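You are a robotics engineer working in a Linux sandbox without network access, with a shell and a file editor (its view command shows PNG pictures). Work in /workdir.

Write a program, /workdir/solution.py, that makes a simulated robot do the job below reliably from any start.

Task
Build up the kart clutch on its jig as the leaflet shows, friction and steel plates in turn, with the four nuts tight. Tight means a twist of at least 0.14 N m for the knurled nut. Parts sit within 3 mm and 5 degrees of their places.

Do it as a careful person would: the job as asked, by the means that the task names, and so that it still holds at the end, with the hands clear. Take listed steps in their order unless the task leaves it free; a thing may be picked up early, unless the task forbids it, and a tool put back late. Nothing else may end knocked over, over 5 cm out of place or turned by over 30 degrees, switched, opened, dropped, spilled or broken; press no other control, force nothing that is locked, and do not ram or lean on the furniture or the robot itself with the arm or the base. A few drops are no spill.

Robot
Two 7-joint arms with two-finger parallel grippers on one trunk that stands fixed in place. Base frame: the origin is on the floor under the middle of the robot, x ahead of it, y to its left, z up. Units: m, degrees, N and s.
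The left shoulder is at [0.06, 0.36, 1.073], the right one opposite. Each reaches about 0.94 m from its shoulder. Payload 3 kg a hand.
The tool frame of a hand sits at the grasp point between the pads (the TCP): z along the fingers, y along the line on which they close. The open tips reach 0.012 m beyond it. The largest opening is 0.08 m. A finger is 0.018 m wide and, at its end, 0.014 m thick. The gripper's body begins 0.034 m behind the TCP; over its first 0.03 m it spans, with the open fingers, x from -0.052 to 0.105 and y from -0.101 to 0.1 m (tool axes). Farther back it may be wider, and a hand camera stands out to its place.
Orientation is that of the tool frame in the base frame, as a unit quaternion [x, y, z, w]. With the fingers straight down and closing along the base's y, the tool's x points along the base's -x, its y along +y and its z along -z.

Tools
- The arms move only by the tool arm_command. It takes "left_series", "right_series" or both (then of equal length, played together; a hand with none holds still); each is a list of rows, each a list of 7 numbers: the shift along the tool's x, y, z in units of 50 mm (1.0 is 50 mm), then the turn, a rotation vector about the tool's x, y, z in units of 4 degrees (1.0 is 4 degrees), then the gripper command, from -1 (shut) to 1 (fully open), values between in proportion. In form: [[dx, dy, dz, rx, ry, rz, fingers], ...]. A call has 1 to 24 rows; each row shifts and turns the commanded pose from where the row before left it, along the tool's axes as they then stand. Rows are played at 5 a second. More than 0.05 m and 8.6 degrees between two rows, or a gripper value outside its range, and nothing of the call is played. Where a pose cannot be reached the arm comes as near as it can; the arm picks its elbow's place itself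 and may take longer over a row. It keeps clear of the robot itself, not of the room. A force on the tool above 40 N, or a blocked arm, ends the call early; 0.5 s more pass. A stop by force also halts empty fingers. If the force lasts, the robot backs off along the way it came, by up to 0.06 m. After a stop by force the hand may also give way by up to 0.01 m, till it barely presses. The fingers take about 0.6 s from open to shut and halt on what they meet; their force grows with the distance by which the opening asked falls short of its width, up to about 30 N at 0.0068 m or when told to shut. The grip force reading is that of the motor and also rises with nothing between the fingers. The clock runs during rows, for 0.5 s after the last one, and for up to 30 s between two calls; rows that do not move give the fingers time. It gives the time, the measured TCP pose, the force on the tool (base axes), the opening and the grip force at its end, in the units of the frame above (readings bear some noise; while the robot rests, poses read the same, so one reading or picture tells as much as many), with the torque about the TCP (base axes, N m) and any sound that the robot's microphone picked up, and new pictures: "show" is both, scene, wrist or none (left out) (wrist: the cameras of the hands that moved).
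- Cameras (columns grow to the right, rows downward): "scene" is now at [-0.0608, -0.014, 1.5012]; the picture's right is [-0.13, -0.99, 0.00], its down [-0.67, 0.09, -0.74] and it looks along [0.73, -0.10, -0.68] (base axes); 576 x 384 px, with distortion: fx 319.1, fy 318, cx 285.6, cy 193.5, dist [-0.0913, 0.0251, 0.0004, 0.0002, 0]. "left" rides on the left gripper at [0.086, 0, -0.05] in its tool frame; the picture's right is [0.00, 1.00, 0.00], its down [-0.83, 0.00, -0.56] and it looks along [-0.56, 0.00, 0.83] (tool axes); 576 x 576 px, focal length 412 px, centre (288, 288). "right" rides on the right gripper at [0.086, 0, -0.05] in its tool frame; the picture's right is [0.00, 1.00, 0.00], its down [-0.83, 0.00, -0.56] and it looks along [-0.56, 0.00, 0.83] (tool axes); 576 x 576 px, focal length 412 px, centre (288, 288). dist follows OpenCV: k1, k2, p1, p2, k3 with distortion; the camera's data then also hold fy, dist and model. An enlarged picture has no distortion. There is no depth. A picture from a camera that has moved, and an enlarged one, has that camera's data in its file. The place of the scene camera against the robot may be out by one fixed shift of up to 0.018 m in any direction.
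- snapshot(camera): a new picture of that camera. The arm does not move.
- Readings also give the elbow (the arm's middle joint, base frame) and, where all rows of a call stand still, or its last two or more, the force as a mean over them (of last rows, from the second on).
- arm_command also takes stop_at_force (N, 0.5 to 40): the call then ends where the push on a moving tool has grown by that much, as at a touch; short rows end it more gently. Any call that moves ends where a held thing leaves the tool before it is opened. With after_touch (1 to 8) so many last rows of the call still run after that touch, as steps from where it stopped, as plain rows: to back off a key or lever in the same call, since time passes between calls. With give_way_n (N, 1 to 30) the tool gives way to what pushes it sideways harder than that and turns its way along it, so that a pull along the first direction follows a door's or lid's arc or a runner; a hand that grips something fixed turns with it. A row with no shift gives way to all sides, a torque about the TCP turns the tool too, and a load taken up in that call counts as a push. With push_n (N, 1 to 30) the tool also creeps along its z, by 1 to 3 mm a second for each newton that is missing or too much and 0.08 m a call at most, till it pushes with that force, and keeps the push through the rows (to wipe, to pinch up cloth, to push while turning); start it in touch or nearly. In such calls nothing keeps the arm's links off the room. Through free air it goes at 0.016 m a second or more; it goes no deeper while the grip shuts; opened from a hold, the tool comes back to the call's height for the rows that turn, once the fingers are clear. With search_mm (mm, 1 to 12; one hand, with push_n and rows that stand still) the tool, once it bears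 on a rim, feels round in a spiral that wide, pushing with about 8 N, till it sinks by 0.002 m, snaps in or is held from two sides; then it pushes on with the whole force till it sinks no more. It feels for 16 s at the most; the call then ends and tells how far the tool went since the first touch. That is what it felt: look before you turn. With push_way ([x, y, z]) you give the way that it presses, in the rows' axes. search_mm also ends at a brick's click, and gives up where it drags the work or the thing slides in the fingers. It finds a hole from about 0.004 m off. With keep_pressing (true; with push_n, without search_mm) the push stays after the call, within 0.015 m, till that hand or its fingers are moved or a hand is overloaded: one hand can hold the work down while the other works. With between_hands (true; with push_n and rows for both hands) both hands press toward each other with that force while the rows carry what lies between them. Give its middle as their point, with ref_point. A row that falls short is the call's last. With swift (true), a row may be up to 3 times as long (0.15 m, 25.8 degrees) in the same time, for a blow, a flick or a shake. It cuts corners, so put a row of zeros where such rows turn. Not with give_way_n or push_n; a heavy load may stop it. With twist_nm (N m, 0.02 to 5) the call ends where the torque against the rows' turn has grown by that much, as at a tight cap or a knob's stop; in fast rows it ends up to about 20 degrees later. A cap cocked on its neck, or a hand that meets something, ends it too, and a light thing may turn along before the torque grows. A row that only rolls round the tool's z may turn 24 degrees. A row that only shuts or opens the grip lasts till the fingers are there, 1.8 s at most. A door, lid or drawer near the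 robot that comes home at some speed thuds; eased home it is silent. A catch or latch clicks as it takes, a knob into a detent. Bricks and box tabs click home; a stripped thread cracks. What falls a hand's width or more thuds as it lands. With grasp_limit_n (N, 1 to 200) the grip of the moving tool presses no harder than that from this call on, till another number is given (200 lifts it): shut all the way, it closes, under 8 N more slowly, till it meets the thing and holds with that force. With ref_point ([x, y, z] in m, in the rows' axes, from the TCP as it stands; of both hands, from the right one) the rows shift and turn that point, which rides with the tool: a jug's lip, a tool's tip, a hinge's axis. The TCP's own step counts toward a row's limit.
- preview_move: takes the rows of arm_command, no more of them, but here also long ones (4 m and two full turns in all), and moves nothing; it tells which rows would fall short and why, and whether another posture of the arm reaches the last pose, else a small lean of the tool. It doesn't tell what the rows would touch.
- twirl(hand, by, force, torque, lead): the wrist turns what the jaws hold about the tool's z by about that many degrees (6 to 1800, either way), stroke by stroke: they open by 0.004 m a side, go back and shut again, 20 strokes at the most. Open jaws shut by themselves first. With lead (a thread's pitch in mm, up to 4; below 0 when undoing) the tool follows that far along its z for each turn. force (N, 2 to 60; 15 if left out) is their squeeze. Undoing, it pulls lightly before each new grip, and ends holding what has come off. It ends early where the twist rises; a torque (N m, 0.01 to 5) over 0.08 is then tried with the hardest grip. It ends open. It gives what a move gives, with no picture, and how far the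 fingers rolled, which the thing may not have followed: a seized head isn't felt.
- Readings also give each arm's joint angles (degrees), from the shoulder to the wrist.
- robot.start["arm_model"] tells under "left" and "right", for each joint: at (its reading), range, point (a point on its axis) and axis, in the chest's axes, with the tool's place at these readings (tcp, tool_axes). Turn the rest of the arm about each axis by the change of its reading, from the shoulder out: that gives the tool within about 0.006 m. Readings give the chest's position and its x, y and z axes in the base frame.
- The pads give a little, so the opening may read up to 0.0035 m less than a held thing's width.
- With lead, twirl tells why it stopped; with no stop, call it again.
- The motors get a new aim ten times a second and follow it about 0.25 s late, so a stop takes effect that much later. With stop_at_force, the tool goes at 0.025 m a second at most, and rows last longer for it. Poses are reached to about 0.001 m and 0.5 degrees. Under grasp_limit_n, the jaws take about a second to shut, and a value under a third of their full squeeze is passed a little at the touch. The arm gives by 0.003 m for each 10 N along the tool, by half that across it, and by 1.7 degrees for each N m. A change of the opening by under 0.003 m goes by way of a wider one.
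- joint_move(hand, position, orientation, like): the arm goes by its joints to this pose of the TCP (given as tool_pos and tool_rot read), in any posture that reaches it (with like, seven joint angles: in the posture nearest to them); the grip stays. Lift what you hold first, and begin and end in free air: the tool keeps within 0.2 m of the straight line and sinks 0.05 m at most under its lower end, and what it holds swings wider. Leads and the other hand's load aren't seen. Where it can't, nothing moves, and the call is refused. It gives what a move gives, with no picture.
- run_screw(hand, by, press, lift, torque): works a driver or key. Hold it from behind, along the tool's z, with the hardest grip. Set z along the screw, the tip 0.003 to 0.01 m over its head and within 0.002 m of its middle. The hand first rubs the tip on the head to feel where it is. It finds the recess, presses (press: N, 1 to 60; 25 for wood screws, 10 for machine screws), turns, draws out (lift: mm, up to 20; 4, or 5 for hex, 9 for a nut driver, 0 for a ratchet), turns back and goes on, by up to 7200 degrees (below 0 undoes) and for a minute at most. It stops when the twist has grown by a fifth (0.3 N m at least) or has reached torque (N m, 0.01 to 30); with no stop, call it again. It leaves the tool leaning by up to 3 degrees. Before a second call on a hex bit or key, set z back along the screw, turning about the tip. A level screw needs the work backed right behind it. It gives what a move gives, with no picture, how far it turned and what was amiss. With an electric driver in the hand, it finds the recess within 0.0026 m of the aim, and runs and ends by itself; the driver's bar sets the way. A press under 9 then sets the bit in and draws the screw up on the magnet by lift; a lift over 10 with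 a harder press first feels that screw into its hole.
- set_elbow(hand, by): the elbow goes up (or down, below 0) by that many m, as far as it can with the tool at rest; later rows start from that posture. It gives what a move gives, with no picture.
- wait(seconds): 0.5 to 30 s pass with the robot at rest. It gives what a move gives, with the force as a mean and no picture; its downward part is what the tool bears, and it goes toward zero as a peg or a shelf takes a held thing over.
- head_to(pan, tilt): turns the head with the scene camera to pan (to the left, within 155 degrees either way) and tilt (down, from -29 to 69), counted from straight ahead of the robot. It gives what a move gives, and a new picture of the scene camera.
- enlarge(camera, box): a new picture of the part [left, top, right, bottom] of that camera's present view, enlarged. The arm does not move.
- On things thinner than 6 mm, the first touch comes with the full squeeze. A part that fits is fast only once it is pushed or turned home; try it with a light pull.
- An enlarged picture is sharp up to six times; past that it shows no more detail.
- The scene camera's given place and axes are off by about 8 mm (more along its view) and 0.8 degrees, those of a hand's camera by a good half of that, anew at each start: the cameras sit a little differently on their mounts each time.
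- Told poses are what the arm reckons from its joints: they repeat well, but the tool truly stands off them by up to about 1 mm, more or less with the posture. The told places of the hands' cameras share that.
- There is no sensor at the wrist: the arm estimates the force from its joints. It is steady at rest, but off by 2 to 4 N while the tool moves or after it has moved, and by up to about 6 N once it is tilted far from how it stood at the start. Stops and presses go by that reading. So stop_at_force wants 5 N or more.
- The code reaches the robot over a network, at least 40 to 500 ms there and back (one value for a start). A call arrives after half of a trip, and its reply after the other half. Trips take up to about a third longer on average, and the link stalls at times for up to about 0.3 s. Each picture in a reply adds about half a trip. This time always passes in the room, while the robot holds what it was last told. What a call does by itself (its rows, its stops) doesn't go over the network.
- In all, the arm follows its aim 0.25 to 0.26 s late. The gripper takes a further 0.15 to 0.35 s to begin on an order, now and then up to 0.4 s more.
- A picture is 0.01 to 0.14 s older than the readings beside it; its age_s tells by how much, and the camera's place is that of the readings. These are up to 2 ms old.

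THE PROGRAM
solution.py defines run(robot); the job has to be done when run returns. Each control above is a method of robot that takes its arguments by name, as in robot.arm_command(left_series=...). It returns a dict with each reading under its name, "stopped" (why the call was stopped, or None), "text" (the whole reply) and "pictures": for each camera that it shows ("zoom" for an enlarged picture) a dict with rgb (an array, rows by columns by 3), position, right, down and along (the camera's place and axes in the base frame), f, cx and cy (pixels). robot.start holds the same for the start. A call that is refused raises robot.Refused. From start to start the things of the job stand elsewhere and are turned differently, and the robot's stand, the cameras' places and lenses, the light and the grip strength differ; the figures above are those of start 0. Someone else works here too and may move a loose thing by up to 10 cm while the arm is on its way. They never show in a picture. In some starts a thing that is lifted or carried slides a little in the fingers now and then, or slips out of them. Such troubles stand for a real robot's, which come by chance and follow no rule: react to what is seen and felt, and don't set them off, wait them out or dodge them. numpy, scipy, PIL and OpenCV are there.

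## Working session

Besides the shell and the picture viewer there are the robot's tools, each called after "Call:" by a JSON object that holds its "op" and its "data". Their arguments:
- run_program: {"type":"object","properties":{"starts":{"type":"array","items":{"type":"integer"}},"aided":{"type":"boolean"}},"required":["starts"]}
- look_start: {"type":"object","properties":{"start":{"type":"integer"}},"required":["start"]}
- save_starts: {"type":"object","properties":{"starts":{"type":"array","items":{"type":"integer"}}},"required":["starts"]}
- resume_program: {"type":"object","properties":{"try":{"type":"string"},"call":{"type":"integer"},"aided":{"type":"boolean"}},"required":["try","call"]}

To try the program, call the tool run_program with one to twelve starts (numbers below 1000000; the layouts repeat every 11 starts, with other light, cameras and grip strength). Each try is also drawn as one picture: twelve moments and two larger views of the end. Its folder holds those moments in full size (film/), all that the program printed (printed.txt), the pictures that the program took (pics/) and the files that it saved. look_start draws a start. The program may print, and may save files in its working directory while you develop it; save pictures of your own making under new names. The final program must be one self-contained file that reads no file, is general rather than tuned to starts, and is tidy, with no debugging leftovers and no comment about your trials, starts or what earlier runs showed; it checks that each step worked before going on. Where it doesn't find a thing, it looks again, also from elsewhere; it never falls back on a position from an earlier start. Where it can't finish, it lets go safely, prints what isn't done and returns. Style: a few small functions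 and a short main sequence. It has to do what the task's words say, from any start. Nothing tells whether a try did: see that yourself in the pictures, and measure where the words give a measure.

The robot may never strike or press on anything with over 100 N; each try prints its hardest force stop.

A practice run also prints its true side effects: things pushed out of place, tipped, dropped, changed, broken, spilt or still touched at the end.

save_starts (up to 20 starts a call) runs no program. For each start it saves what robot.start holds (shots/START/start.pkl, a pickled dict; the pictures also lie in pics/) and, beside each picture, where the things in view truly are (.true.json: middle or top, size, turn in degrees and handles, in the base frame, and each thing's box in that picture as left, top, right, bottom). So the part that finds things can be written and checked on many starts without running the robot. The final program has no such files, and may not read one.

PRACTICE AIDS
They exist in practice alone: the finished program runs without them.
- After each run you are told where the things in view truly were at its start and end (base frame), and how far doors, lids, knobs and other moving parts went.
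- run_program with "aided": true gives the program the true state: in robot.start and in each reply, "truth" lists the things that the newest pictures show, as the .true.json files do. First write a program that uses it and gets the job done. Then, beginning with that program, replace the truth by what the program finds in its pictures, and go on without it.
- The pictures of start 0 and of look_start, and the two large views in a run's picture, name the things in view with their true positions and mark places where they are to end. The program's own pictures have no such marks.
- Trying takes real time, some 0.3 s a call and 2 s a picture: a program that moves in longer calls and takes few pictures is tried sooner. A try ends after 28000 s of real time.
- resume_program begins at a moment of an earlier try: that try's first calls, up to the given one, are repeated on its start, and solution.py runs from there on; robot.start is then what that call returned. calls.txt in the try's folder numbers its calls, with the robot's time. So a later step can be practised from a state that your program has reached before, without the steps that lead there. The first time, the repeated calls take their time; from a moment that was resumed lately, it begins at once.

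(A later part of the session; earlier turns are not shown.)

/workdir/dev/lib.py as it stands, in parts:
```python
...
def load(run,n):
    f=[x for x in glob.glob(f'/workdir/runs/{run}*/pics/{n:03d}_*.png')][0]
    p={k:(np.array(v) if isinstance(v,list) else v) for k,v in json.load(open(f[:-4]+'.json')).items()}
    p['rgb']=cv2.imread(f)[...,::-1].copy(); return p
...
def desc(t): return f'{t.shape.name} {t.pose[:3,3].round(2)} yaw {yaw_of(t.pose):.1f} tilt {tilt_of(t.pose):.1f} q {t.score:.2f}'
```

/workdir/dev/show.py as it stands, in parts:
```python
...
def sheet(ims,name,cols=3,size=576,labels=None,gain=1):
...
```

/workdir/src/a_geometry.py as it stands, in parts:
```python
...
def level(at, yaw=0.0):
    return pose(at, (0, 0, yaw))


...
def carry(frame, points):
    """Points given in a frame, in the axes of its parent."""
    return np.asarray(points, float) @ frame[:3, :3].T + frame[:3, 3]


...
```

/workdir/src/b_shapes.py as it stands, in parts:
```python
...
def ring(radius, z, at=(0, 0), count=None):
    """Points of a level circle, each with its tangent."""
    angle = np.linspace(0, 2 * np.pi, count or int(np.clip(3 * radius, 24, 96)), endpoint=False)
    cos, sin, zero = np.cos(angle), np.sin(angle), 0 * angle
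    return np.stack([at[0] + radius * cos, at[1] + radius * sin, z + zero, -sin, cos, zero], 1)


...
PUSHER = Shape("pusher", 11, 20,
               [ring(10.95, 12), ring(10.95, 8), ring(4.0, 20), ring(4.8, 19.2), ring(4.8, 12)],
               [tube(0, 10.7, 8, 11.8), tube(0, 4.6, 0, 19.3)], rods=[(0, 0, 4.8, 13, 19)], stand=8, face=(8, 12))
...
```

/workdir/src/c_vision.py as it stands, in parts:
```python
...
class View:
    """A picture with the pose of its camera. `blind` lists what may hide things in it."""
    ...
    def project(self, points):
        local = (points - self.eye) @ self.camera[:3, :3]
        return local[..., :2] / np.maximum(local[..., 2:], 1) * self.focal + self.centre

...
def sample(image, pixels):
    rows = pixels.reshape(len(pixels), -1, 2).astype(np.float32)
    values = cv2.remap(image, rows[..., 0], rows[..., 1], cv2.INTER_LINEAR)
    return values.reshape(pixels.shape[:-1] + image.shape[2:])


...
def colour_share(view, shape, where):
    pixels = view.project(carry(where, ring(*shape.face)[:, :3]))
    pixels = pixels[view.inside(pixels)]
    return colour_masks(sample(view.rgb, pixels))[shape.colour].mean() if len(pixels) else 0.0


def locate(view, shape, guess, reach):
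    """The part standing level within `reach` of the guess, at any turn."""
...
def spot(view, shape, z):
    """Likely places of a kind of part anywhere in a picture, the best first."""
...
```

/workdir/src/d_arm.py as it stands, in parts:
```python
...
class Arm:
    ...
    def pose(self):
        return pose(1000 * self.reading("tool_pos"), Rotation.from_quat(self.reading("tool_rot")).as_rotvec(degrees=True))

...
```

```bash
cd /workdir && cat src/c_vision.py src/d_arm.py
```

```text
# ---------------------------------------------------------------- seeing

class View:
    """A picture with the pose of its camera. `blind` lists what may hide things in it."""
    BINS = 12

    def __init__(self, picture, mount=np.eye(4), blind=()):
        self.told = np.eye(4)
        self.told[:3] = np.column_stack([picture["right"], picture["down"], picture["along"],
                                         1000 * np.array(picture["position"])])
        self.camera = self.told @ mount
        self.rgb, self.focal, self.blind = picture["rgb"], picture["f"], list(blind)
        self.centre = np.array([picture["cx"], picture["cy"]]) - 0.5
        smooth = cv2.GaussianBlur(np.sqrt(self.rgb.astype(np.float32) + 5), (0, 0), 1.0)
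        self.slope = [cv2.Sobel(smooth, -1, dx, 1 - dx) / 8 for dx in (1, 0)]
        self.grain = 4 * np.median(np.sqrt((self.slope[0] ** 2 + self.slope[1] ** 2).sum(-1))) + 0.02
        self._maps = {}

    @property
    def eye(self):
        return self.camera[:3, 3]

    def project(self, points):
        local = (points - self.eye) @ self.camera[:3, :3]
        return local[..., :2] / np.maximum(local[..., 2:], 1) * self.focal + self.centre

    def on_level(self, pixels, z):
        """Where the rays through pixels meet the level z."""
        plane = (np.asarray(pixels, float) - self.centre) / self.focal
        rays = np.concatenate([plane, np.ones_like(plane[..., :1])], -1) @ self.camera[:3, :3].T
        return self.eye + rays * (z - self.eye[2]) / np.minimum(rays[..., 2:], -1e-3)

    def inside(self, pixels):
        return ((pixels > 3) & (pixels < np.array(self.rgb.shape[1::-1]) - 4)).all(-1)

    def scale(self, point):
        """Pixels to the mm at a point."""
        return self.focal / max((point - self.eye) @ self.camera[:3, 2], 1)

    def across(self, pixels, normals):
        """How clearly an edge runs through each pixel, square to its normal: 0 to 1."""
        dx, dy = (sample(slope, pixels) for slope in self.slope)
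        nx, ny = normals[..., :1], normals[..., 1:]
        clear = np.linalg.norm(dx * nx + dy * ny, axis=-1) - 0.7 * np.linalg.norm(dx * ny - dy * nx, axis=-1)
        clear = np.maximum(clear, 0)
        return clear / (clear + self.grain)

    def edge_maps(self, slack):
        """For each direction, how clear an edge there is within `slack` pixels."""
        slack = int(round(slack))
        if slack not in self._maps:
            if 0 not in self._maps:
                dx, dy = self.slope
                xx, xy, yy = (dx * dx).sum(-1), (dx * dy).sum(-1), (dy * dy).sum(-1)
                maps = []
                for cos, sin, _ in (heading(180 * k / self.BINS).astype(np.float32) for k in range(self.BINS)):
                    power = np.clip(cos * cos * xx + 2 * cos * sin * xy + sin * sin * yy, 0, xx + yy)
                    clear = np.maximum(np.sqrt(power) - 1.5 * np.sqrt(xx + yy - power), 0)
                    maps.append(clear / (clear + np.float32(self.grain)))
                self._maps[0] = np.array(maps)
            disc = cv2.getStructuringElement(cv2.MORPH_ELLIPSE, (2 * slack + 1,) * 2)
            self._maps[slack] = np.array([cv2.blur(cv2.dilate(m, disc), (slack + 1 | 1,) * 2) for m in self._maps[0]])
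        return self._maps[slack]


def sample(image, pixels):
    rows = pixels.reshape(len(pixels), -1, 2).astype(np.float32)
    values = cv2.remap(image, rows[..., 0], rows[..., 1], cv2.INTER_LINEAR)
    return values.reshape(pixels.shape[:-1] + image.shape[2:])


def edges_in_view(view, shape, where):
    """The edge points of a part at a pose that nothing hides, in the part's own frame."""
    eye, edges = carry(inverse(where), view.eye), list(shape.edges)
    for x, y, radius, bottom, top in shape.rods:
        offset = eye[:2] - (x, y)
        graze = np.degrees(np.arccos(radius / max(np.linalg.norm(offset), radius)))
        for side in (-1, 1):
            foot = np.array([x, y, 0]) + radius * heading(bearing_of(offset) + side * graze)
            edges.append(outline([foot + (0, 0, bottom), foot + (0, 0, top)], 8))
    edges = np.vstack(edges)
    way = eye - edges[:, :3]
    way /= np.linalg.norm(way, axis=1, keepdims=True)
    rays = edges[:, None, :3] + way[:, None] * np.r_[1:12:1.0, 12:90:2.0][:, None]
    hidden = (shape.distance(rays) < 0).any(1)
    for thing in view.blind:
        hidden |= (thing.distance(carry(where, rays)) < 0).any(1)
    return edges[~hidden]


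def trace(view, edges, where):
    """The pixels of edge points and the normals of the edges in the picture."""
    pixels = view.project(carry(where, edges[:, :3]))
    way = view.project(carry(where, edges[:, :3] + 0.1 * edges[:, 3:])) - pixels
    return pixels, way[:, ::-1] * (1, -1) / (np.linalg.norm(way, axis=1, keepdims=True) + 1e-9)


def match(view, edges, where, shifts, step):
    """How well the edges show with the part at `where` moved by each of the shifts."""
    maps = view.edge_maps(0.6 * step * view.scale(where[:3, 3]))
    normals = trace(view, edges, where)[1]
    bins = np.round(np.arctan2(normals[:, 1], normals[:, 0]) / np.pi * view.BINS).astype(int) % view.BINS
    pixels = view.project(carry(where, edges[:, :3]) + shifts[:, None])
    seen = view.inside(pixels)
    column, row = np.moveaxis(np.where(seen[..., None], pixels + 0.5, 0).astype(int), -1, 0)
    return (maps[bins, row, column] * seen).sum(1) / np.maximum(seen.sum(1), 0.6 * len(edges))


def search(view, shape, guess, reach, step, turns=((0, 0, 0),)):
    """The best pose on a grid of shifts within `reach` (x, y, z) and of turns about the guess."""
    shifts = grid(*(span(half, step) for half in reach))
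    best, best_score = guess, -1
    for turn in turns:
        start = nudged(guess, np.r_[0, 0, 0, turn])
        edges = edges_in_view(view, shape, start)
        if len(edges) > 10:
            scores = match(view, edges[::1 + len(edges) // 300], start, shifts, step)
            if scores.max() > best_score:
                best, best_score = shifted(start, shifts[scores.argmax()]), scores.max()
    return best


def edge_offsets(view, edges, where, reach):
    """For each edge point: its normal, how far along that the nearest edge lies, and how clear it is."""
    pixels, normals = trace(view, edges, where)
    steps = span(reach + 1, 0.5)
    clear = view.across(pixels[:, None] + steps[:, None] * normals[:, None], normals[:, None])
    left, middle, right = clear[:, :-2], clear[:, 1:-1], clear[:, 2:]
    peaks = middle * (middle >= left) * (middle > right) * np.exp(-0.5 * (steps[1:-1] / (0.7 * reach)) ** 2)
    pick = np.arange(len(edges)), peaks.argmax(1)
    fine = 0.25 * (left[pick] - right[pick]) / np.minimum(left[pick] - 2 * middle[pick] + right[pick], -1e-6)
    weight = middle[pick] * (peaks[pick] > 0) * view.inside(pixels)
    return normals, steps[1:-1][pick[1]] + np.clip(fine, -0.5, 0.5), weight


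def refine(views, shape, where, give, prior=None, start=0.8):
    """Fits a pose to the edges in the views. `give` is how far each of its six numbers may leave the prior."""
    prior = where if prior is None else prior
    stiffness = np.diag(1 / np.maximum(give, 1e-3) ** 2)
    for reach in start * np.array([1, 0.7, 0.5, 0.35, 0.3, 0.3]):
        off = np.r_[where[:3, 3] - prior[:3, 3], turn_of(where @ inverse(prior))]
        normal, right = stiffness.copy(), -stiffness @ off
        for view in views:
            edges, scale = edges_in_view(view, shape, where), view.scale(where[:3, 3])
            if len(edges) < 10:
                continue
            pixel_reach = max(reach * scale, 1.5)
            normals, offsets, weight = edge_offsets(view, edges, where, pixel_reach)
            here = view.project(carry(where, edges[:, :3]))
            slopes = np.stack([((view.project(carry(nudged(where, 0.01 * unit), edges[:, :3])) - here)
                                * normals).sum(1) / 0.01 for unit in np.eye(6)], 1)
            weight = weight ** 2 / (1 + (2 * offsets / pixel_reach) ** 2) ** 2 / max(0.3 * scale, 1) ** 2
            normal += slopes.T @ (slopes * weight[:, None])
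            right += slopes.T @ (offsets * weight)
        where = nudged(where, np.linalg.solve(normal, right))
    return Thing(shape, where, np.mean([quality(view, shape, where) for view in views]))


def quality(view, shape, where):
    """How much better the part's edges show at this pose than they would by chance: about 0 to 1."""
    edges = edges_in_view(view, shape, where)
    if len(edges) < 10:
        return 0.0
    pixels, normals = trace(view, edges, where)
    seen, slack = view.inside(pixels), max(0.2 * view.scale(where[:3, 3]), 0.6)
    near = pixels[:, None] + np.linspace(-slack, slack, 5)[:, None] * normals[:, None]
    clear = view.across(near, normals[:, None]).max(1)
    return float((clear * seen).sum() / max(seen.sum(), 0.6 * len(edges)))


def colour_masks(rgb):
    red, green, blue = np.moveaxis(rgb.astype(np.float32) + 1, -1, 0)
    warm = (red > 1.25 * blue) & (red > 0.95 * green)
    masks = {"blue": (blue > 1.25 * red) & (blue > 1.1 * green), "red": red > 2.2 * green,
             "yellow": warm & (red < 2.0 * green) & (green > 1.3 * blue), "brown": warm & (red > 1.2 * green)}
    masks["grey"] = (np.maximum(red, blue) < 1.45 * np.minimum(red, blue)) & (green < 1.12 * np.maximum(red, blue))
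    return masks


def colour_share(view, shape, where):
    pixels = view.project(carry(where, ring(*shape.face)[:, :3]))
    pixels = pixels[view.inside(pixels)]
    return colour_masks(sample(view.rgb, pixels))[shape.colour].mean() if len(pixels) else 0.0


def locate(view, shape, guess, reach):
    """The part standing level within `reach` of the guess, at any turn."""
    step = 0.06 * shape.radius ** 0.8 + 0.4
    turns = [(0, 0, yaw) for yaw in np.arange(0, shape.period or 1, 3.0)]
    found = search(view, shape, guess, (reach, reach, 0), step, turns[::len(turns) // 3 + 1])
    found = search(view, shape, found, (2 * step, 2 * step, 0), step / 2, turns)
    return refine([view], shape, found, (9, 9, 0, 0, 0, 9 * bool(shape.period)), start=step)


def spot(view, shape, z):
    """Likely places of a kind of part anywhere in a picture, the best first."""
    step, found = 0.08 * shape.radius ** 0.8 + 0.8, []
    corners = view.on_level(grid([0, view.rgb.shape[1]], [0, view.rgb.shape[0]]), z)[:, :2]
    low, high = np.maximum(corners.min(0), view.eye[:2] - 520), np.minimum(corners.max(0), view.eye[:2] + 520)
    tile = grid(span(35, step), span(35, step), [0])
    for middle in grid(np.arange(low[0], high[0] + 35, 70), np.arange(low[1], high[1] + 35, 70), [z]):
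        places = tile[view.inside(view.project(middle + tile))]
        edges = edges_in_view(view, shape, level(middle)) if len(places) else []
        if len(edges) > 10:
            scores = match(view, edges[::1 + len(edges) // 90], level(middle), places, step)
            face = view.project(middle + places[:, None] + ring(*shape.face, count=8)[:, :3])
            scores *= 0.3 + colour_masks(sample(view.rgb, face))[shape.colour].mean(1)
            found += [(scores[k], middle + places[k]) for k in np.argsort(-scores)[:30]]
    places = []
    for _, place in sorted(found, key=lambda entry: -entry[0]):
        if all(np.linalg.norm(place - other) > 1.3 * shape.radius for other in places):
            places.append(place)
    things = [locate(view, shape, level(place), 1.5 * step) for place in places[:KIT[shape] + 2]]
    for thing in things:
        thing.score *= 0.4 + 0.6 * colour_share(view, shape, thing.pose)
    return sorted(things, key=lambda thing: -thing.score)


def label_corners(view, z):
    """The corner pixels of the jig's yellow label, in the order of LABEL, and its rough pose; or None."""
    red, green, blue = np.moveaxis(view.rgb.astype(np.float32), -1, 0)
    mask = (green > 1.45 * blue + 8) & (red > 0.92 * green) & (red < 1.4 * green)
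    for contour in cv2.findContours(mask.astype(np.uint8), cv2.RETR_EXTERNAL, cv2.CHAIN_APPROX_NONE)[0]:
        if len(contour) < 60 or not view.inside(contour[:, 0]).all():
            continue
        box = cv2.minAreaRect(view.on_level(contour[:, 0], z)[:, :2].astype(np.float32))
        if abs(max(box[1]) - 90) < 12 and abs(min(box[1]) - 13.5) < 5:
            loop = np.c_[cv2.boxPoints(box), np.full(4, z)]
            long = max(np.diff(loop[:3], axis=0), key=np.linalg.norm)
            axes = level(loop.mean(0), wrap(bearing_of(long) - 90, 180))
            order = np.argsort((carry(inverse(axes), loop)[:, :2] > 0) @ (2, 1))
            return sharpen_corners(view, view.project(loop))[order], axes
    return None


def sharpen_corners(view, corners):
    """Moves the sides of a bright four-sided patch onto its edges."""
    bright = cv2.GaussianBlur(view.rgb[..., :2].astype(np.float32).sum(-1), (0, 0), 0.7)
    for reach in (5, 3, 2):
        sides, steps = [], span(reach, 0.25)
        for a, b in zip(corners, np.roll(corners, -1, 0)):
            inward = (b - a)[::-1] * (1, -1) / np.linalg.norm(b - a)
            inward *= np.sign((corners.mean(0) - a) @ inward)
            points = a + (b - a) * np.linspace(0.15, 0.85, 40)[:, None]
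            rise = np.gradient(sample(bright, points[:, None] + steps[:, None] * inward), axis=1)
            rise = np.maximum(rise - 0.5 * rise.max(1, keepdims=True), 0) + 1e-9
            points += (rise @ steps / rise.sum(1))[:, None] * inward
            dx, dy, x, y = cv2.fitLine(points.astype(np.float32), cv2.DIST_HUBER, 0.3, 0.01, 0.01).ravel().astype(float)
            sides.append(np.cross((x, y, 1), (x + dx, y + dy, 1)))
        crossings = np.cross(np.roll(sides, 1, 0), sides)
        corners = crossings[:, :2] / crossings[:, 2:]
    return corners


def solve_mount(sightings, label):
    """How the camera truly sits on its mount, the label's pose, and the misfit of each sighting in mm."""
    def misfit(x):
        corners, rows = carry(level(x[6:9], x[9]), LABEL), []
        for view, pixels in sightings:
            local = carry(inverse(view.told @ pose(x[:3], x[3:6])), corners)
            rows.append((local[:, :2] - (pixels - view.centre) / view.focal * local[:, 2:]).ravel())
        return np.array(rows)

    def cost(x):
        return np.r_[misfit(x).ravel() / 0.15, x[:3] / 5, x[3:6] / 0.8]

    x = least_squares(cost, np.r_[np.zeros(6), label[:3, 3], yaw_of(label)], loss="soft_l1").x
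    return pose(x[:3], x[3:6]), level(x[6:9], x[9]), np.sqrt((misfit(x) ** 2).mean(1))


# ---------------------------------------------------------------- the arms

DOWN = pose(turn=(0, 180, 0))
TIP = 12.0            # how far the fingertips reach beyond the TCP
FINGER = 14.0         # the thickness of a fingertip
STRETCH = 712.0       # the longest distance from shoulder to wrist that is asked of an arm


def tool_pose(at, yaw, lean=0.0):
    """Fingers down at `at`, with the camera looking along `yaw` and the fingers leaning that way."""
    return level(at, yaw) @ pose(turn=(0, -lean, 0)) @ DOWN


def hand_boxes(gap):
    """Fingers, body, camera and housing as boxes in the tool frame."""
    boxes = [((-21, -101, -64), (21, 101, -34)), ((-31, -101, -100), (31, 101, -64)),
             ((-53, -18, -75), (-25, 18, -34)), ((70, -16, -75), (105, 16, -36))]
    for side in (-1, 1):
        for half_width, inner, outer, back, front in ((9, 0, FINGER, -7, TIP), (10, 7, 20, -20, -7), (11, 7, 27, -34, -20)):
            near, far = sorted(side * (gap / 2 + np.array([inner, outer])))
            boxes.append(((-half_width, near, back), (half_width, far, front)))
    return boxes


def hand_points(gap):
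    return np.vstack([grid(*(np.linspace(a, b, 2 + int((b - a) / 8)) for a, b in zip(low[:2], high[:2])), [high[2]])
                      for low, high in hand_boxes(gap)])


class Arm:
    def __init__(self, robot, side):
        self.robot, self.side, self.reply = robot, side, robot.start
        self.sign = 1 if side == "left" else -1
        shoulder = robot.start["arm_model"][side]["point"][0]
        self.shoulder = 1000 * (np.array(shoulder) + robot.start["chest position"])
        self.camera = inverse(self.pose) @ View(robot.start["pictures"][side]).told
        self.mount = np.eye(4)
        self.asked_gap = 80.0

    def reading(self, name):
        return np.array(self.reply[f"{self.side}_{name}"], float)

    @property
    def pose(self):
        return pose(1000 * self.reading("tool_pos"), Rotation.from_quat(self.reading("tool_rot")).as_rotvec(degrees=True))

    @property
    def gap(self):
        return 1000 * float(self.reading("grip_width"))

    @property
    def force(self):
        return self.reading("wrist_force")

    def azimuth(self, point):
        return bearing_of(point - self.shoulder)

    def wrist_turn(self, tool):
        """The tool's yaw, counted from the middle of the range of the last joint."""
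        return wrap(yaw_of(tool @ DOWN) - self.azimuth(tool[:3, 3]) + 47 * self.sign)

    def slack(self, tool):
        """How much further the arm could stretch at this pose."""
        offset = carry(tool, (0, 0, -207)) - self.shoulder
        along = offset @ tool[:3, 2]
        return STRETCH - np.hypot(along, np.sqrt(offset @ offset - along ** 2) - 88)

    def reaches(self, tool):
        return self.slack(tool) >= 0 and abs(self.wrist_turn(tool)) < 150

    def path(self, goal, speed):
        """Poses from here to the goal, one for each row, with the wrist turning the way that it can."""
        ends = []
        for tool in (self.pose, goal):
            yaw = self.wrist_turn(tool) + self.azimuth(tool[:3, 3]) - 47 * self.sign
            ends.append(np.r_[tool[:3, 3], turn_of(tool @ DOWN @ level((0, 0, 0), -yaw))[:2], yaw])
        change = ends[1] - ends[0]
        rows = max(np.linalg.norm(change[:3]) / (speed / 5), np.linalg.norm(change[3:]) / min(7.8, speed / 12))
        steps = [0.4, 0.8] + [1.0] * int(np.ceil(rows - 2.4)) + [0.8, 0.4] if rows > 2 else [1.0] * int(rows + 1)
        stages = ends[0] + np.outer(np.r_[0, np.cumsum(steps)] / sum(steps), change)
        return [pose(s[:3], (*s[3:5], 0)) @ level((0, 0, 0), s[5]) @ DOWN for s in stages]

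    def play(self, steps, **options):
        """Plays steps, each a pose in the frame of the one before. Returns why it stopped, or None."""
        fingers = float(np.clip(self.asked_gap / 40 - 1, -1, 1))
        rows = [[*(step[:3, 3] / 50).tolist(), *(turn_of(step) / 4).tolist(), fingers] for step in steps]
        for first in range(0, len(rows), 24):
            self.reply = self.robot.arm_command(**{f"{self.side}_series": rows[first:first + 24]}, **options)
            if self.reply["stopped"]:
                return self.reply["stopped"]
        return None

    def move(self, goal, speed=230.0, settle=0, **options):
        """Goes straight to the goal at `speed` mm/s. Returns why it stopped, or None."""
        poses = self.path(goal, speed)
        return self.play([inverse(a) @ b for a, b in zip(poses, poses[1:])] + [np.eye(4)] * settle, **options)

    def set_gap(self, gap, **options):
        self.asked_gap = gap
        self.play([np.eye(4)], **options)

    def look(self, at=None, size=0.0, blind=()):
        """A picture of the hand's camera: the whole view, or one enlarged to `size` mm round a point."""
        fingers = Shape("fingers", 0, 0, [], [block(*box) for box in hand_boxes(self.gap)[4:]])
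        if at is None:
            picture = self.robot.snapshot(camera=self.side)["pictures"][self.side]
        else:
            whole = self.robot.start["pictures"][self.side]
            local = carry(inverse(self.pose @ self.camera @ self.mount), at)
            zoom, limit = whole["f"] / max(local[2], 30), len(whole["rgb"])
            half = int(np.clip(zoom * size / 2, limit / 12, limit / 2))
            u, v = np.clip(zoom * local[:2] + (whole["cx"], whole["cy"]), half, limit - half).astype(int).tolist()
            picture = self.robot.enlarge(camera=self.side, box=[u - half, v - half, u + half, v + half])["pictures"]["zoom"]
        return View(picture, self.mount, [Thing(fingers, self.pose), *blind])

    def viewpoint(self, at, yaw, lean, distance, aside=0.0):
        """A pose in reach that shows a point from at least that distance, `aside` degrees over the picture's middle."""
        turn = tool_pose((0, 0, 0), self.azimuth(at) + yaw, lean)
        for extra in range(0, 400, 10):
            tool = shifted(turn, at - carry(turn @ self.camera @ pose(turn=(aside, 0, 0)), (0, 0, distance + extra)))
            if self.reaches(tool):
                return tool
        return None
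```

```bash
cd /workdir && cat src/e_bench.py dev/head.py dev/mk.sh dev/lib.py dev/t_survey.py dev/show.py
```

```text
# ---------------------------------------------------------------- the bench

BENCH_HEIGHT = 740.0  # a first guess, until the label has been measured
LABEL_VIEWS = {"right": [(0, 15, 230, 0), (-80, 0, 200, 0), (-10, 0, 150, 12), (0, -10, 300, 15), (70, 0, 200, -8),
                         (150, -10, 220, 0)],
               "left": [(-50, 10, 300, -15), (0, 20, 240, 0), (0, 0, 300, -12), (50, 10, 300, -15)]}


class Bench:
    """The two arms and what is known of the things before them."""

    def __init__(self, robot):
        self.left, self.right = Arm(robot, "left"), Arm(robot, "right")
        self.z, self.jig, self.label = BENCH_HEIGHT, None, None
        self.loose, self.built = [], []

    def park(self, arm):
        here = arm.pose
        arm.move(raised(here, max(0, self.z + 190 - here[2, 3])))
        arm.move(tool_pose((480, 480 * arm.sign, self.z + 300), 0))

    def find_label(self):
        for y in (-150, -400, 100):
            self.right.move(tool_pose((630, y, self.z + 260), 0))
            found = label_corners(self.right.look(), self.z + LABEL_ON_JIG[2])
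            if found:
                return found[1]
        raise Setback("the jig was not found")

    def calibrate(self, arm):
        """Finds how the arm's camera sits on its mount, from views of the label."""
        at, sightings = self.label[:3, 3], []
        for extra in (0, 60):
            for yaw, lean, distance, aside in LABEL_VIEWS[arm.side]:
                tool = arm.viewpoint(at, yaw, lean, distance + extra, aside)
                if tool is not None:
                    arm.move(tool, settle=2)
                    view = arm.look(at, 125)
                    found = label_corners(view, at[2])
                    sightings += [(view, found[0])] if found else []
            if len(sightings) >= len(LABEL_VIEWS[arm.side]) - 1:
                mount, label, misfit = solve_mount(sightings, self.label)
                note("calibration", arm.side, mount[:3, 3], turn_of(mount), label[:3, 3], yaw_of(label), misfit)
                if np.median(misfit) < 0.3:
                    arm.mount = mount
                    return label
        raise Setback(f"the {arm.side} camera could not be calibrated")

    def measure_jig(self):
        self.label = self.find_label()
        self.label = self.calibrate(self.right)
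        guess, views = self.label @ pose(-LABEL_ON_JIG), []
        self.z = guess[2, 3]
        for yaw in (60, 0):
            self.right.move(tool_pose(carry(guess, (-10, 0, 110)), yaw), settle=2)
            views.append(self.right.look(carry(guess, (0, 0, 35)), 70))
        found = search(views[-1], JIG, guess, (4, 4, 0), 0.5)
        self.jig = refine(views, JIG, found, (9, 9, 0.3, 0, 0, 0.2))
        note("jig", self.jig.pose[:3, 3], yaw_of(self.jig.pose), self.jig.score, guess[:3, 3])
        if self.jig.score < 0.35:
            raise Setback("the jig's shaft was not found")

    def survey(self, stations=((630, -300), (630, 0), (630, 300))):
        """Looks over the bench and lists the loose parts."""
        views = []
        for x, y in stations:
            self.right.move(tool_pose((x, self.jig.pose[1, 3] + y, self.z + 260), 0), settle=1)
            views.append(self.right.look())
        self.loose = take_stock(views, self.z, self.jig, self.built)
        for thing in self.loose:
            note("loose", thing.shape.name, thing.pose[:3, 3], yaw_of(thing.pose), thing.score)


def take_stock(views, z, jig, built):
    """The loose parts that show in the views, as many of each kind as are still to be built in."""
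    left = {shape: count - sum(thing.shape is shape for thing in built) for shape, count in KIT.items()}
    seen = [thing for shape in KIT if left[shape] for view in views for thing in spot(view, shape, z + shape.stand)]
    stock = []
    for thing in sorted(seen, key=lambda thing: -thing.score - 0.15 * (thing.shape.radius > 50)):
        clash = any(apart(thing.pose, other.pose) < 0.8 * (thing.shape.radius + other.shape.radius) for other in stock)
        on_jig = np.abs(carry(inverse(jig.pose), thing.pose[:3, 3])[:2]).max() < 70
        if thing.score > 0.25 and left[thing.shape] and not clash and not on_jig:
            stock.append(thing)
            left[thing.shape] -= 1
    return stock


import pickle, time
np.set_printoptions(precision=2, suppress=True, linewidth=200)
def note(*a):
    print(*[round(float(x),2) if isinstance(x,(float,np.floating)) else x for x in a], flush=True)
#!/bin/bash
# usage: mk.sh tail.py
cd /workdir; cat src/*.py dev/head.py "$@" > solution.py; python3 -m py_compile solution.py && date
import glob, json, pickle, os, sys, time
sys.path.insert(0,'/workdir/dev')
from show import sheet
exec(''.join(open(f).read() for f in sorted(glob.glob('/workdir/src/*.py'))))
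np.set_printoptions(precision=2,suppress=True,linewidth=170)
MOUNT0=pose([1.75,1.84,4.8],[-0.70,0.638,0.108])
def load(run,n):
    f=[x for x in glob.glob(f'/workdir/runs/{run}*/pics/{n:03d}_*.png')][0]
    p={k:(np.array(v) if isinstance(v,list) else v) for k,v in json.load(open(f[:-4]+'.json')).items()}
    p['rgb']=cv2.imread(f)[...,::-1].copy(); return p
def draw(view,things,gain=1.3,k=1):
    im=np.clip(view.rgb*gain,0,255).astype(np.uint8)
    if k!=1: im=cv2.resize(im,None,fx=k,fy=k,interpolation=cv2.INTER_CUBIC)
    for t in things:
        e=edges_in_view(view,t.shape,t.pose)
        for u in view.project(carry(t.pose,e[:,:3])):
            if np.abs(u).max()<2000: cv2.circle(im,tuple(int(round(x)) for x in ((u+.5)*k-.5)*16),12,(255,0,255),-1,cv2.LINE_AA,4)
    return im
def desc(t): return f'{t.shape.name} {t.pose[:3,3].round(2)} yaw {yaw_of(t.pose):.1f} tilt {tilt_of(t.pose):.1f} q {t.score:.2f}'
def run(robot):
    b=Bench(robot)
    b.park(b.left); b.measure_jig(); t=time.time(); b.survey(); note('cpu',time.time()-t, b.right.reply['clock'])
    b.park(b.right); b.calibrate(b.left); note(b.left.reply['clock'])
import pickle,cv2,numpy as np,sys
def sheet(ims,name,cols=3,size=576,labels=None,gain=1):
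    out=[]
    for i,im in enumerate(ims):
        im=np.clip(im.astype(float)*gain,0,255).astype(np.uint8)
        h,w=im.shape[:2]; k=size/max(h,w)
        im=cv2.resize(im,(int(w*k),int(h*k)),interpolation=cv2.INTER_CUBIC if k>1 else cv2.INTER_AREA)
        c=np.zeros((size,size,3),np.uint8); c[:im.shape[0],:im.shape[1]]=im if im.ndim==3 else im[...,None]
        if labels: cv2.putText(c,str(labels[i]),(4,18),0,0.55,(255,255,0),2)
        out.append(c)
    while len(out)%cols: out.append(out[0]*0)
    cv2.imwrite(name,np.vstack([np.hstack(out[i:i+cols]) for i in range(0,len(out),cols)])[...,::-1])
```

View /workdir/start0/pics/000_scene.png

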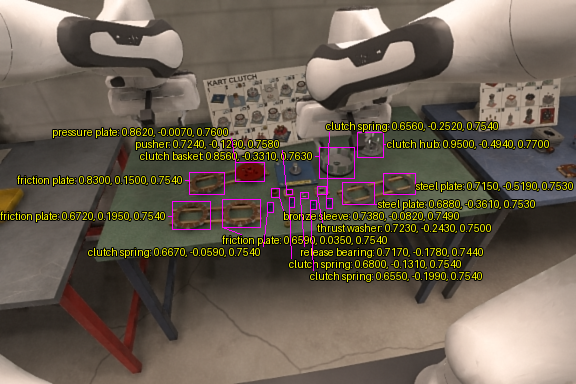

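```bash
cd /workdir && ls runs/009_start3 runs/009_start3/pics runs/009_start3/film; cat runs/009_start3/printed.txt; cat runs/009_start3/calls.txt | cut -c1-150 | head -50; ls tmp | head -80
```

```text
runs/009_start3:
calls.txt
film
film.png
pics
printed.txt
solution.py

runs/009_start3/film:
00_0s.png
01_5s.png
02_13s.png
03_21s.png
04_31s.png
05_39s.png
06_39s.png
07_46s.png
08_78s.png
09_86s.png
10_93s.png
11_97s.png

runs/009_start3/pics:
000_left.json
000_left.png
000_right.json
000_right.png
000_scene.json
000_scene.png
005_right.json
005_right.png
007_zoom.json
007_zoom.png
010_zoom.json
010_zoom.png
012_zoom.json
012_zoom.png
015_zoom.json
015_zoom.png
017_zoom.json
017_zoom.png
020_zoom.json
020_zoom.png
022_zoom.json
022_zoom.png
025_right.json
025_right.png
027_right.json
027_right.png
030_right.json
030_right.png
036_zoom.json
036_zoom.png
038_zoom.json
038_zoom.png
041_zoom.json
041_zoom.png
043_zoom.json
043_zoom.png
calibration right [ 2.58 -1.18  2.38] [-0.05 -0.45  0.16] [ 775.32 -169.71  749.5 ] -0.19 [0.05 0.17 0.06 0.05 0.09]
jig [ 834.17 -169.68  738.9 ] -0.19 0.63 [ 834.32 -169.91  739.  ]
loose steel plate [ 646.05 -384.75  751.  ] 2.67 0.72
loose steel plate [ 653.47 -544.08  751.  ] 2.65 0.7
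loose clutch basket [ 854.23 -326.84  739.  ] 59.68 0.65
loose thrust washer [ 722.2  -244.29  748.  ] 0.0 0.78
loose pressure plate [842.11  80.96 751.  ] 7.68 0.62
loose friction plate [652.69 202.64 751.  ] 54.03 0.58
loose knurled nut [ 596.49 -214.18  739.  ] -0.0 0.73
loose knurled nut [ 598.76 -148.32  739.  ] 0.0 0.73
loose friction plate [677.89  44.79 751.  ] 54.05 0.56
loose clutch hub [ 858.75 -578.81  739.  ] 105.2 0.56
loose bronze sleeve [860.83 -78.99 739.  ] 0.0 0.71
loose knurled nut [609.86 -97.07 739.  ] -0.0 0.69
loose release bearing [786.22 -74.25 739.  ] -0.0 0.68
loose knurled nut [649.3  -77.73 739.  ] 0.0 0.65
loose friction plate [819.62 238.8  751.  ] 53.25 0.49
loose clutch spring [ 654.34 -214.58  739.  ] 0.0 0.61
loose clutch spring [ 664.27 -125.97  739.  ] 0.0 0.6
loose clutch spring [ 677.2  -166.87  739.  ] 0.0 0.6
loose clutch spring [ 716.26 -172.35  739.  ] 0.0 0.54
loose pusher [1129.42  -54.29  747.  ] 0.0 0.54
cpu 74.04 45.9
calibration left [-3.23  0.84 -0.76] [ 0.45  0.06 -0.13] [ 775.33 -171.15  751.26] -0.1 [0.06 0.04 0.06 0.06]
96.4
1 1.0 s arm_command
2 3.5 s arm_command
3 5.4 s arm_command
4 5.8 s snapshot
5 8.3 s arm_command
6 8.8 s enlarge
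7 12.9 s arm_command
8 13.3 s enlarge
9 17.1 s arm_command
10 17.5 s enlarge
11 21.4 s arm_command
12 21.8 s enlarge
13 25.7 s arm_command
14 26.1 s enlarge
15 30.9 s arm_command
16 31.3 s enlarge
17 34.8 s arm_command
18 35.3 s enlarge
19 38.9 s arm_command
20 39.3 s snapshot
21 42.4 s arm_command
22 42.8 s snapshot
23 45.9 s arm_command
24 46.3 s snapshot
25 77.6 s arm_command
26 81.7 s arm_command
27 86.0 s arm_command
28 86.5 s enlarge
29 89.8 s arm_command
30 90.2 s enlarge
31 92.7 s arm_command
32 93.0 s enlarge
33 96.4 s arm_command
34 96.8 s enlarge
a.png
cal.py
j.py
m.png
m.py
p.py
s0.png
s1.png
s2.png
s3.png
s4.png
t.py
```

```bash
cd /workdir && cat > tmp/v.py <<'E'
exec(open('/workdir/dev/lib.py').read())
ims=[load('009_start3',n)['rgb'] for n in (25,27,30)]+[load('009_start4',n)['rgb'] for n in (25,27,30)] if 0 else None
import os
print(sorted(os.listdir('/workdir/runs/009_start4/pics')))
ims=[cv2.imread(f)[...,::-1] for r in ('009_start3','009_start4') for f in sorted(glob.glob(f'/workdir/runs/{r}/pics/*_right.png'))[-3:]]
sheet(ims,'/workdir/tmp/a.png',3,576)
E
python3 tmp/v.py
```

```text
['000_left.json', '000_left.png', '000_right.json', '000_right.png', '000_scene.json', '000_scene.png', '005_right.json', '005_right.png', '007_zoom.json', '007_zoom.png', '010_zoom.json', '010_zoom.png', '012_zoom.json', '012_zoom.png', '015_zoom.json', '015_zoom.png', '017_zoom.json', '017_zoom.png', '020_zoom.json', '020_zoom.png', '022_zoom.json', '022_zoom.png', '025_right.json', '025_right.png', '027_right.json', '027_right.png', '030_right.json', '030_right.png', '036_zoom.json', '036_zoom.png', '038_zoom.json', '038_zoom.png', '041_zoom.json', '041_zoom.png', '043_zoom.json', '043_zoom.png']
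```

View /workdir/tmp/a.png

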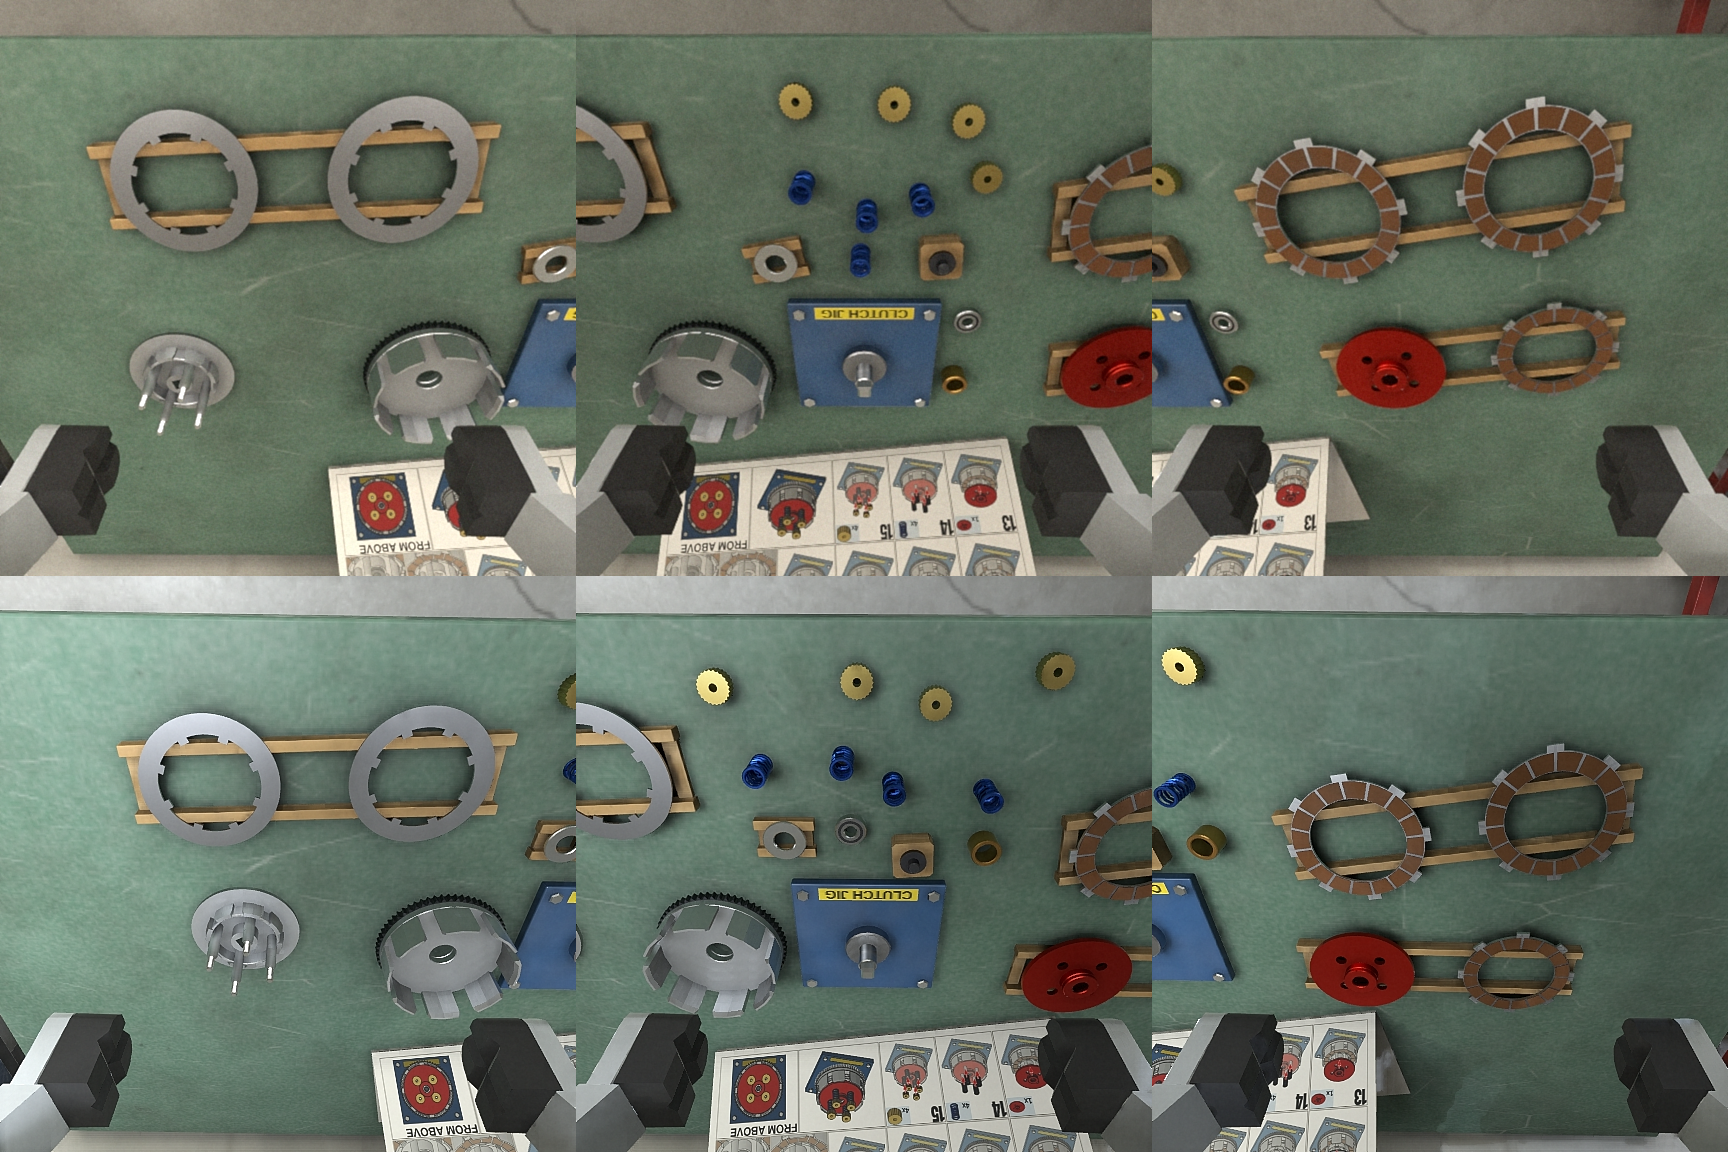

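```bash
cd /workdir && ls shots/0 shots/0/pics; python3 -c "
import json;d=json.load(open('shots/0/pics/000_scene.true.json'));print(type(d));
x=d if isinstance(d,list) else d[list(d)[0]]
print(json.dumps(d)[:1500])"
cat > tmp/p.py <<'E'
exec(open('/workdir/dev/lib.py').read())
mount=pose([2.58,-1.18,2.38],[-0.05,-0.45,0.16])
v=View(load('009_start3',27),mount)
t=locate(v,PUSHER,level((718,-107,747)),5);print(desc(t),colour_share(v,PUSHER,t.pose))
px=v.project(carry(t.pose,ring(8,12)[:,:3]));print(sample(v.rgb,px)[:6])
for t in spot(v,PUSHER,747):print(desc(t))
E
python3 tmp/p.py
```

```text
shots/0:
pics
start.pkl

shots/0/pics:
000_left.json
000_left.png
000_left.true.json
000_right.json
000_right.png
000_right.true.json
000_scene.json
000_scene.png
000_scene.true.json
<class 'dict'>
{"time_s": 0.0, "things": [{"name": "bronze sleeve", "centre": [0.738, -0.082, 0.749], "size": [0.025, 0.025, 0.018], "yaw": -93.0, "tilt": 0, "foot_top_z": [0.74, 0.758], "box": [271, 188, 279, 197]}, {"name": "clutch basket", "centre": [0.856, -0.331, 0.763], "size": [0.126, 0.126, 0.047], "yaw": -112.0, "tilt": 0, "foot_top_z": [0.74, 0.787], "box": [319, 147, 354, 178]}, {"name": "thrust washer", "centre": [0.723, -0.243, 0.75], "size": [0.036, 0.036, 0.003], "yaw": -93.0, "tilt": 0, "foot_top_z": [0.749, 0.752], "box": [317, 186, 327, 194]}, {"name": "clutch hub", "centre": [0.95, -0.494, 0.77], "size": [0.108, 0.108, 0.06], "yaw": -79.0, "tilt": 0, "foot_top_z": [0.74, 0.8], "box": [357, 132, 383, 157]}, {"name": "friction plate", "centre": [0.659, 0.035, 0.754], "size": [0.12, 0.12, 0.004], "yaw": -95.0, "tilt": 0, "foot_top_z": [0.752, 0.755], "box": [222, 199, 260, 227]}, {"name": "steel plate", "centre": [0.688, -0.361, 0.753], "size": [0.108, 0.108, 0.002], "yaw": -80.0, "tilt":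 0, "foot_top_z": [0.752, 0.754], "box": [342, 182, 374, 204]}, {"name": "friction plate", "centre": [0.672, 0.195, 0.754], "size": [0.12, 0.12, 0.004], "yaw": -95.0, "tilt": 0, "foot_top_z": [0.752, 0.755], "box": [172, 201, 210, 229]}, {"name": "steel plate", "centre": [0.715, -0.519, 0.753], "size": [0.108, 0.108, 0.002], "yaw": -80.0, "tilt": 0, "foot_top_z": [0.752, 0.754], "box": [383, 173, 415, 194]}, {"name": "friction plate", "centre": [0.83, 0.15, 0.754], "size": [0.12, 0.12, 0.004
pusher [ 717.43 -105.95  747.  ] yaw 0.0 tilt 0.0 q 0.53 1.0
[[63 61 56]
 [55 53 49]
 [55 56 51]
 [52 51 49]
 [47 44 41]
 [47 44 40]]
pusher [774.19 -78.7  747.  ] yaw 0.0 tilt 0.0 q 0.56
pusher [ 717.43 -105.94  747.  ] yaw 0.0 tilt 0.0 q 0.53
pusher [1121.29   19.82  747.  ] yaw -0.0 tilt 0.0 q 0.51
```

```bash
cd /workdir && cat > tmp/p.py <<'E'
exec(open('/workdir/dev/lib.py').read())
ims=[]
for s in range(11):
    st=pickle.load(open(f'shots/{s}/start.pkl','rb'))
    for c in ('right','left'):
        im=st['pictures'][c]['rgb'].astype(float)+1
        ch=im/im.sum(-1,keepdims=True)
        g=(ch[...,1]>0.355)&(ch[...,1]>ch[...,0])
        print(s,c,np.median(im[g],0),np.median(ch[g],0).round(3)*100,g.mean().round(2),end=' | ')
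    print()
    ims.append(st['pictures']['right']['rgb'])
sheet(ims,'tmp/a.png',4,420)
E
python3 tmp/p.py
```

```text
0 right [75. 86. 71.] [32.2 37.2 30.6] 0.39 | 0 left [79. 86. 69.] [34.  36.8 29.2] 0.57 | 
1 right [66. 82. 69.] [30.4 37.6 32. ] 0.49 | 1 left [72. 92. 79.] [29.8 37.8 32.5] 0.68 | 
2 right [74. 85. 67.] [32.8 37.5 29.7] 0.42 | 2 left [77. 90. 69.] [32.8 37.9 29.3] 0.52 | 
3 right [ 91. 106.  87.] [32.  37.3 30.7] 0.44 | 3 left [ 91. 108.  89.] [31.6 37.6 30.8] 0.39 | 
4 right [ 93. 115. 102.] [30.1 37.  32.9] 0.47 | 4 left [ 86. 103.  91.] [30.7 36.8 32.5] 0.69 | 
5 right [80. 95. 77.] [32.  37.5 30.5] 0.43 | 5 left [102. 122. 101.] [31.4 37.5 31. ] 0.38 | 
6 right [ 86. 102.  84.] [31.6 37.6 30.8] 0.35 | 6 left [76. 92. 77.] [31.1 37.5 31.4] 0.61 | 
7 right [ 86. 103.  86.] [31.4 37.4 31.2] 0.39 | 7 left [ 88. 108.  91.] [30.8 37.4 31.8] 0.58 | 
8 right [62. 76. 61.] [31.3 37.9 30.8] 0.52 | 8 left [70. 82. 64.] [32.6 37.8 29.5] 0.39 | 
9 right [ 94. 117.  96.] [30.6 37.9 31.4] 0.37 | 9 left [ 81. 100.  83.] [30.7 37.9 31.4] 0.4 | 
10 right [ 90. 107.  87.] [31.9 37.6 30.5] 0.39 | 10 left [92. 94. 67.] [36.4 37.2 26.4] 0.29 | 
```

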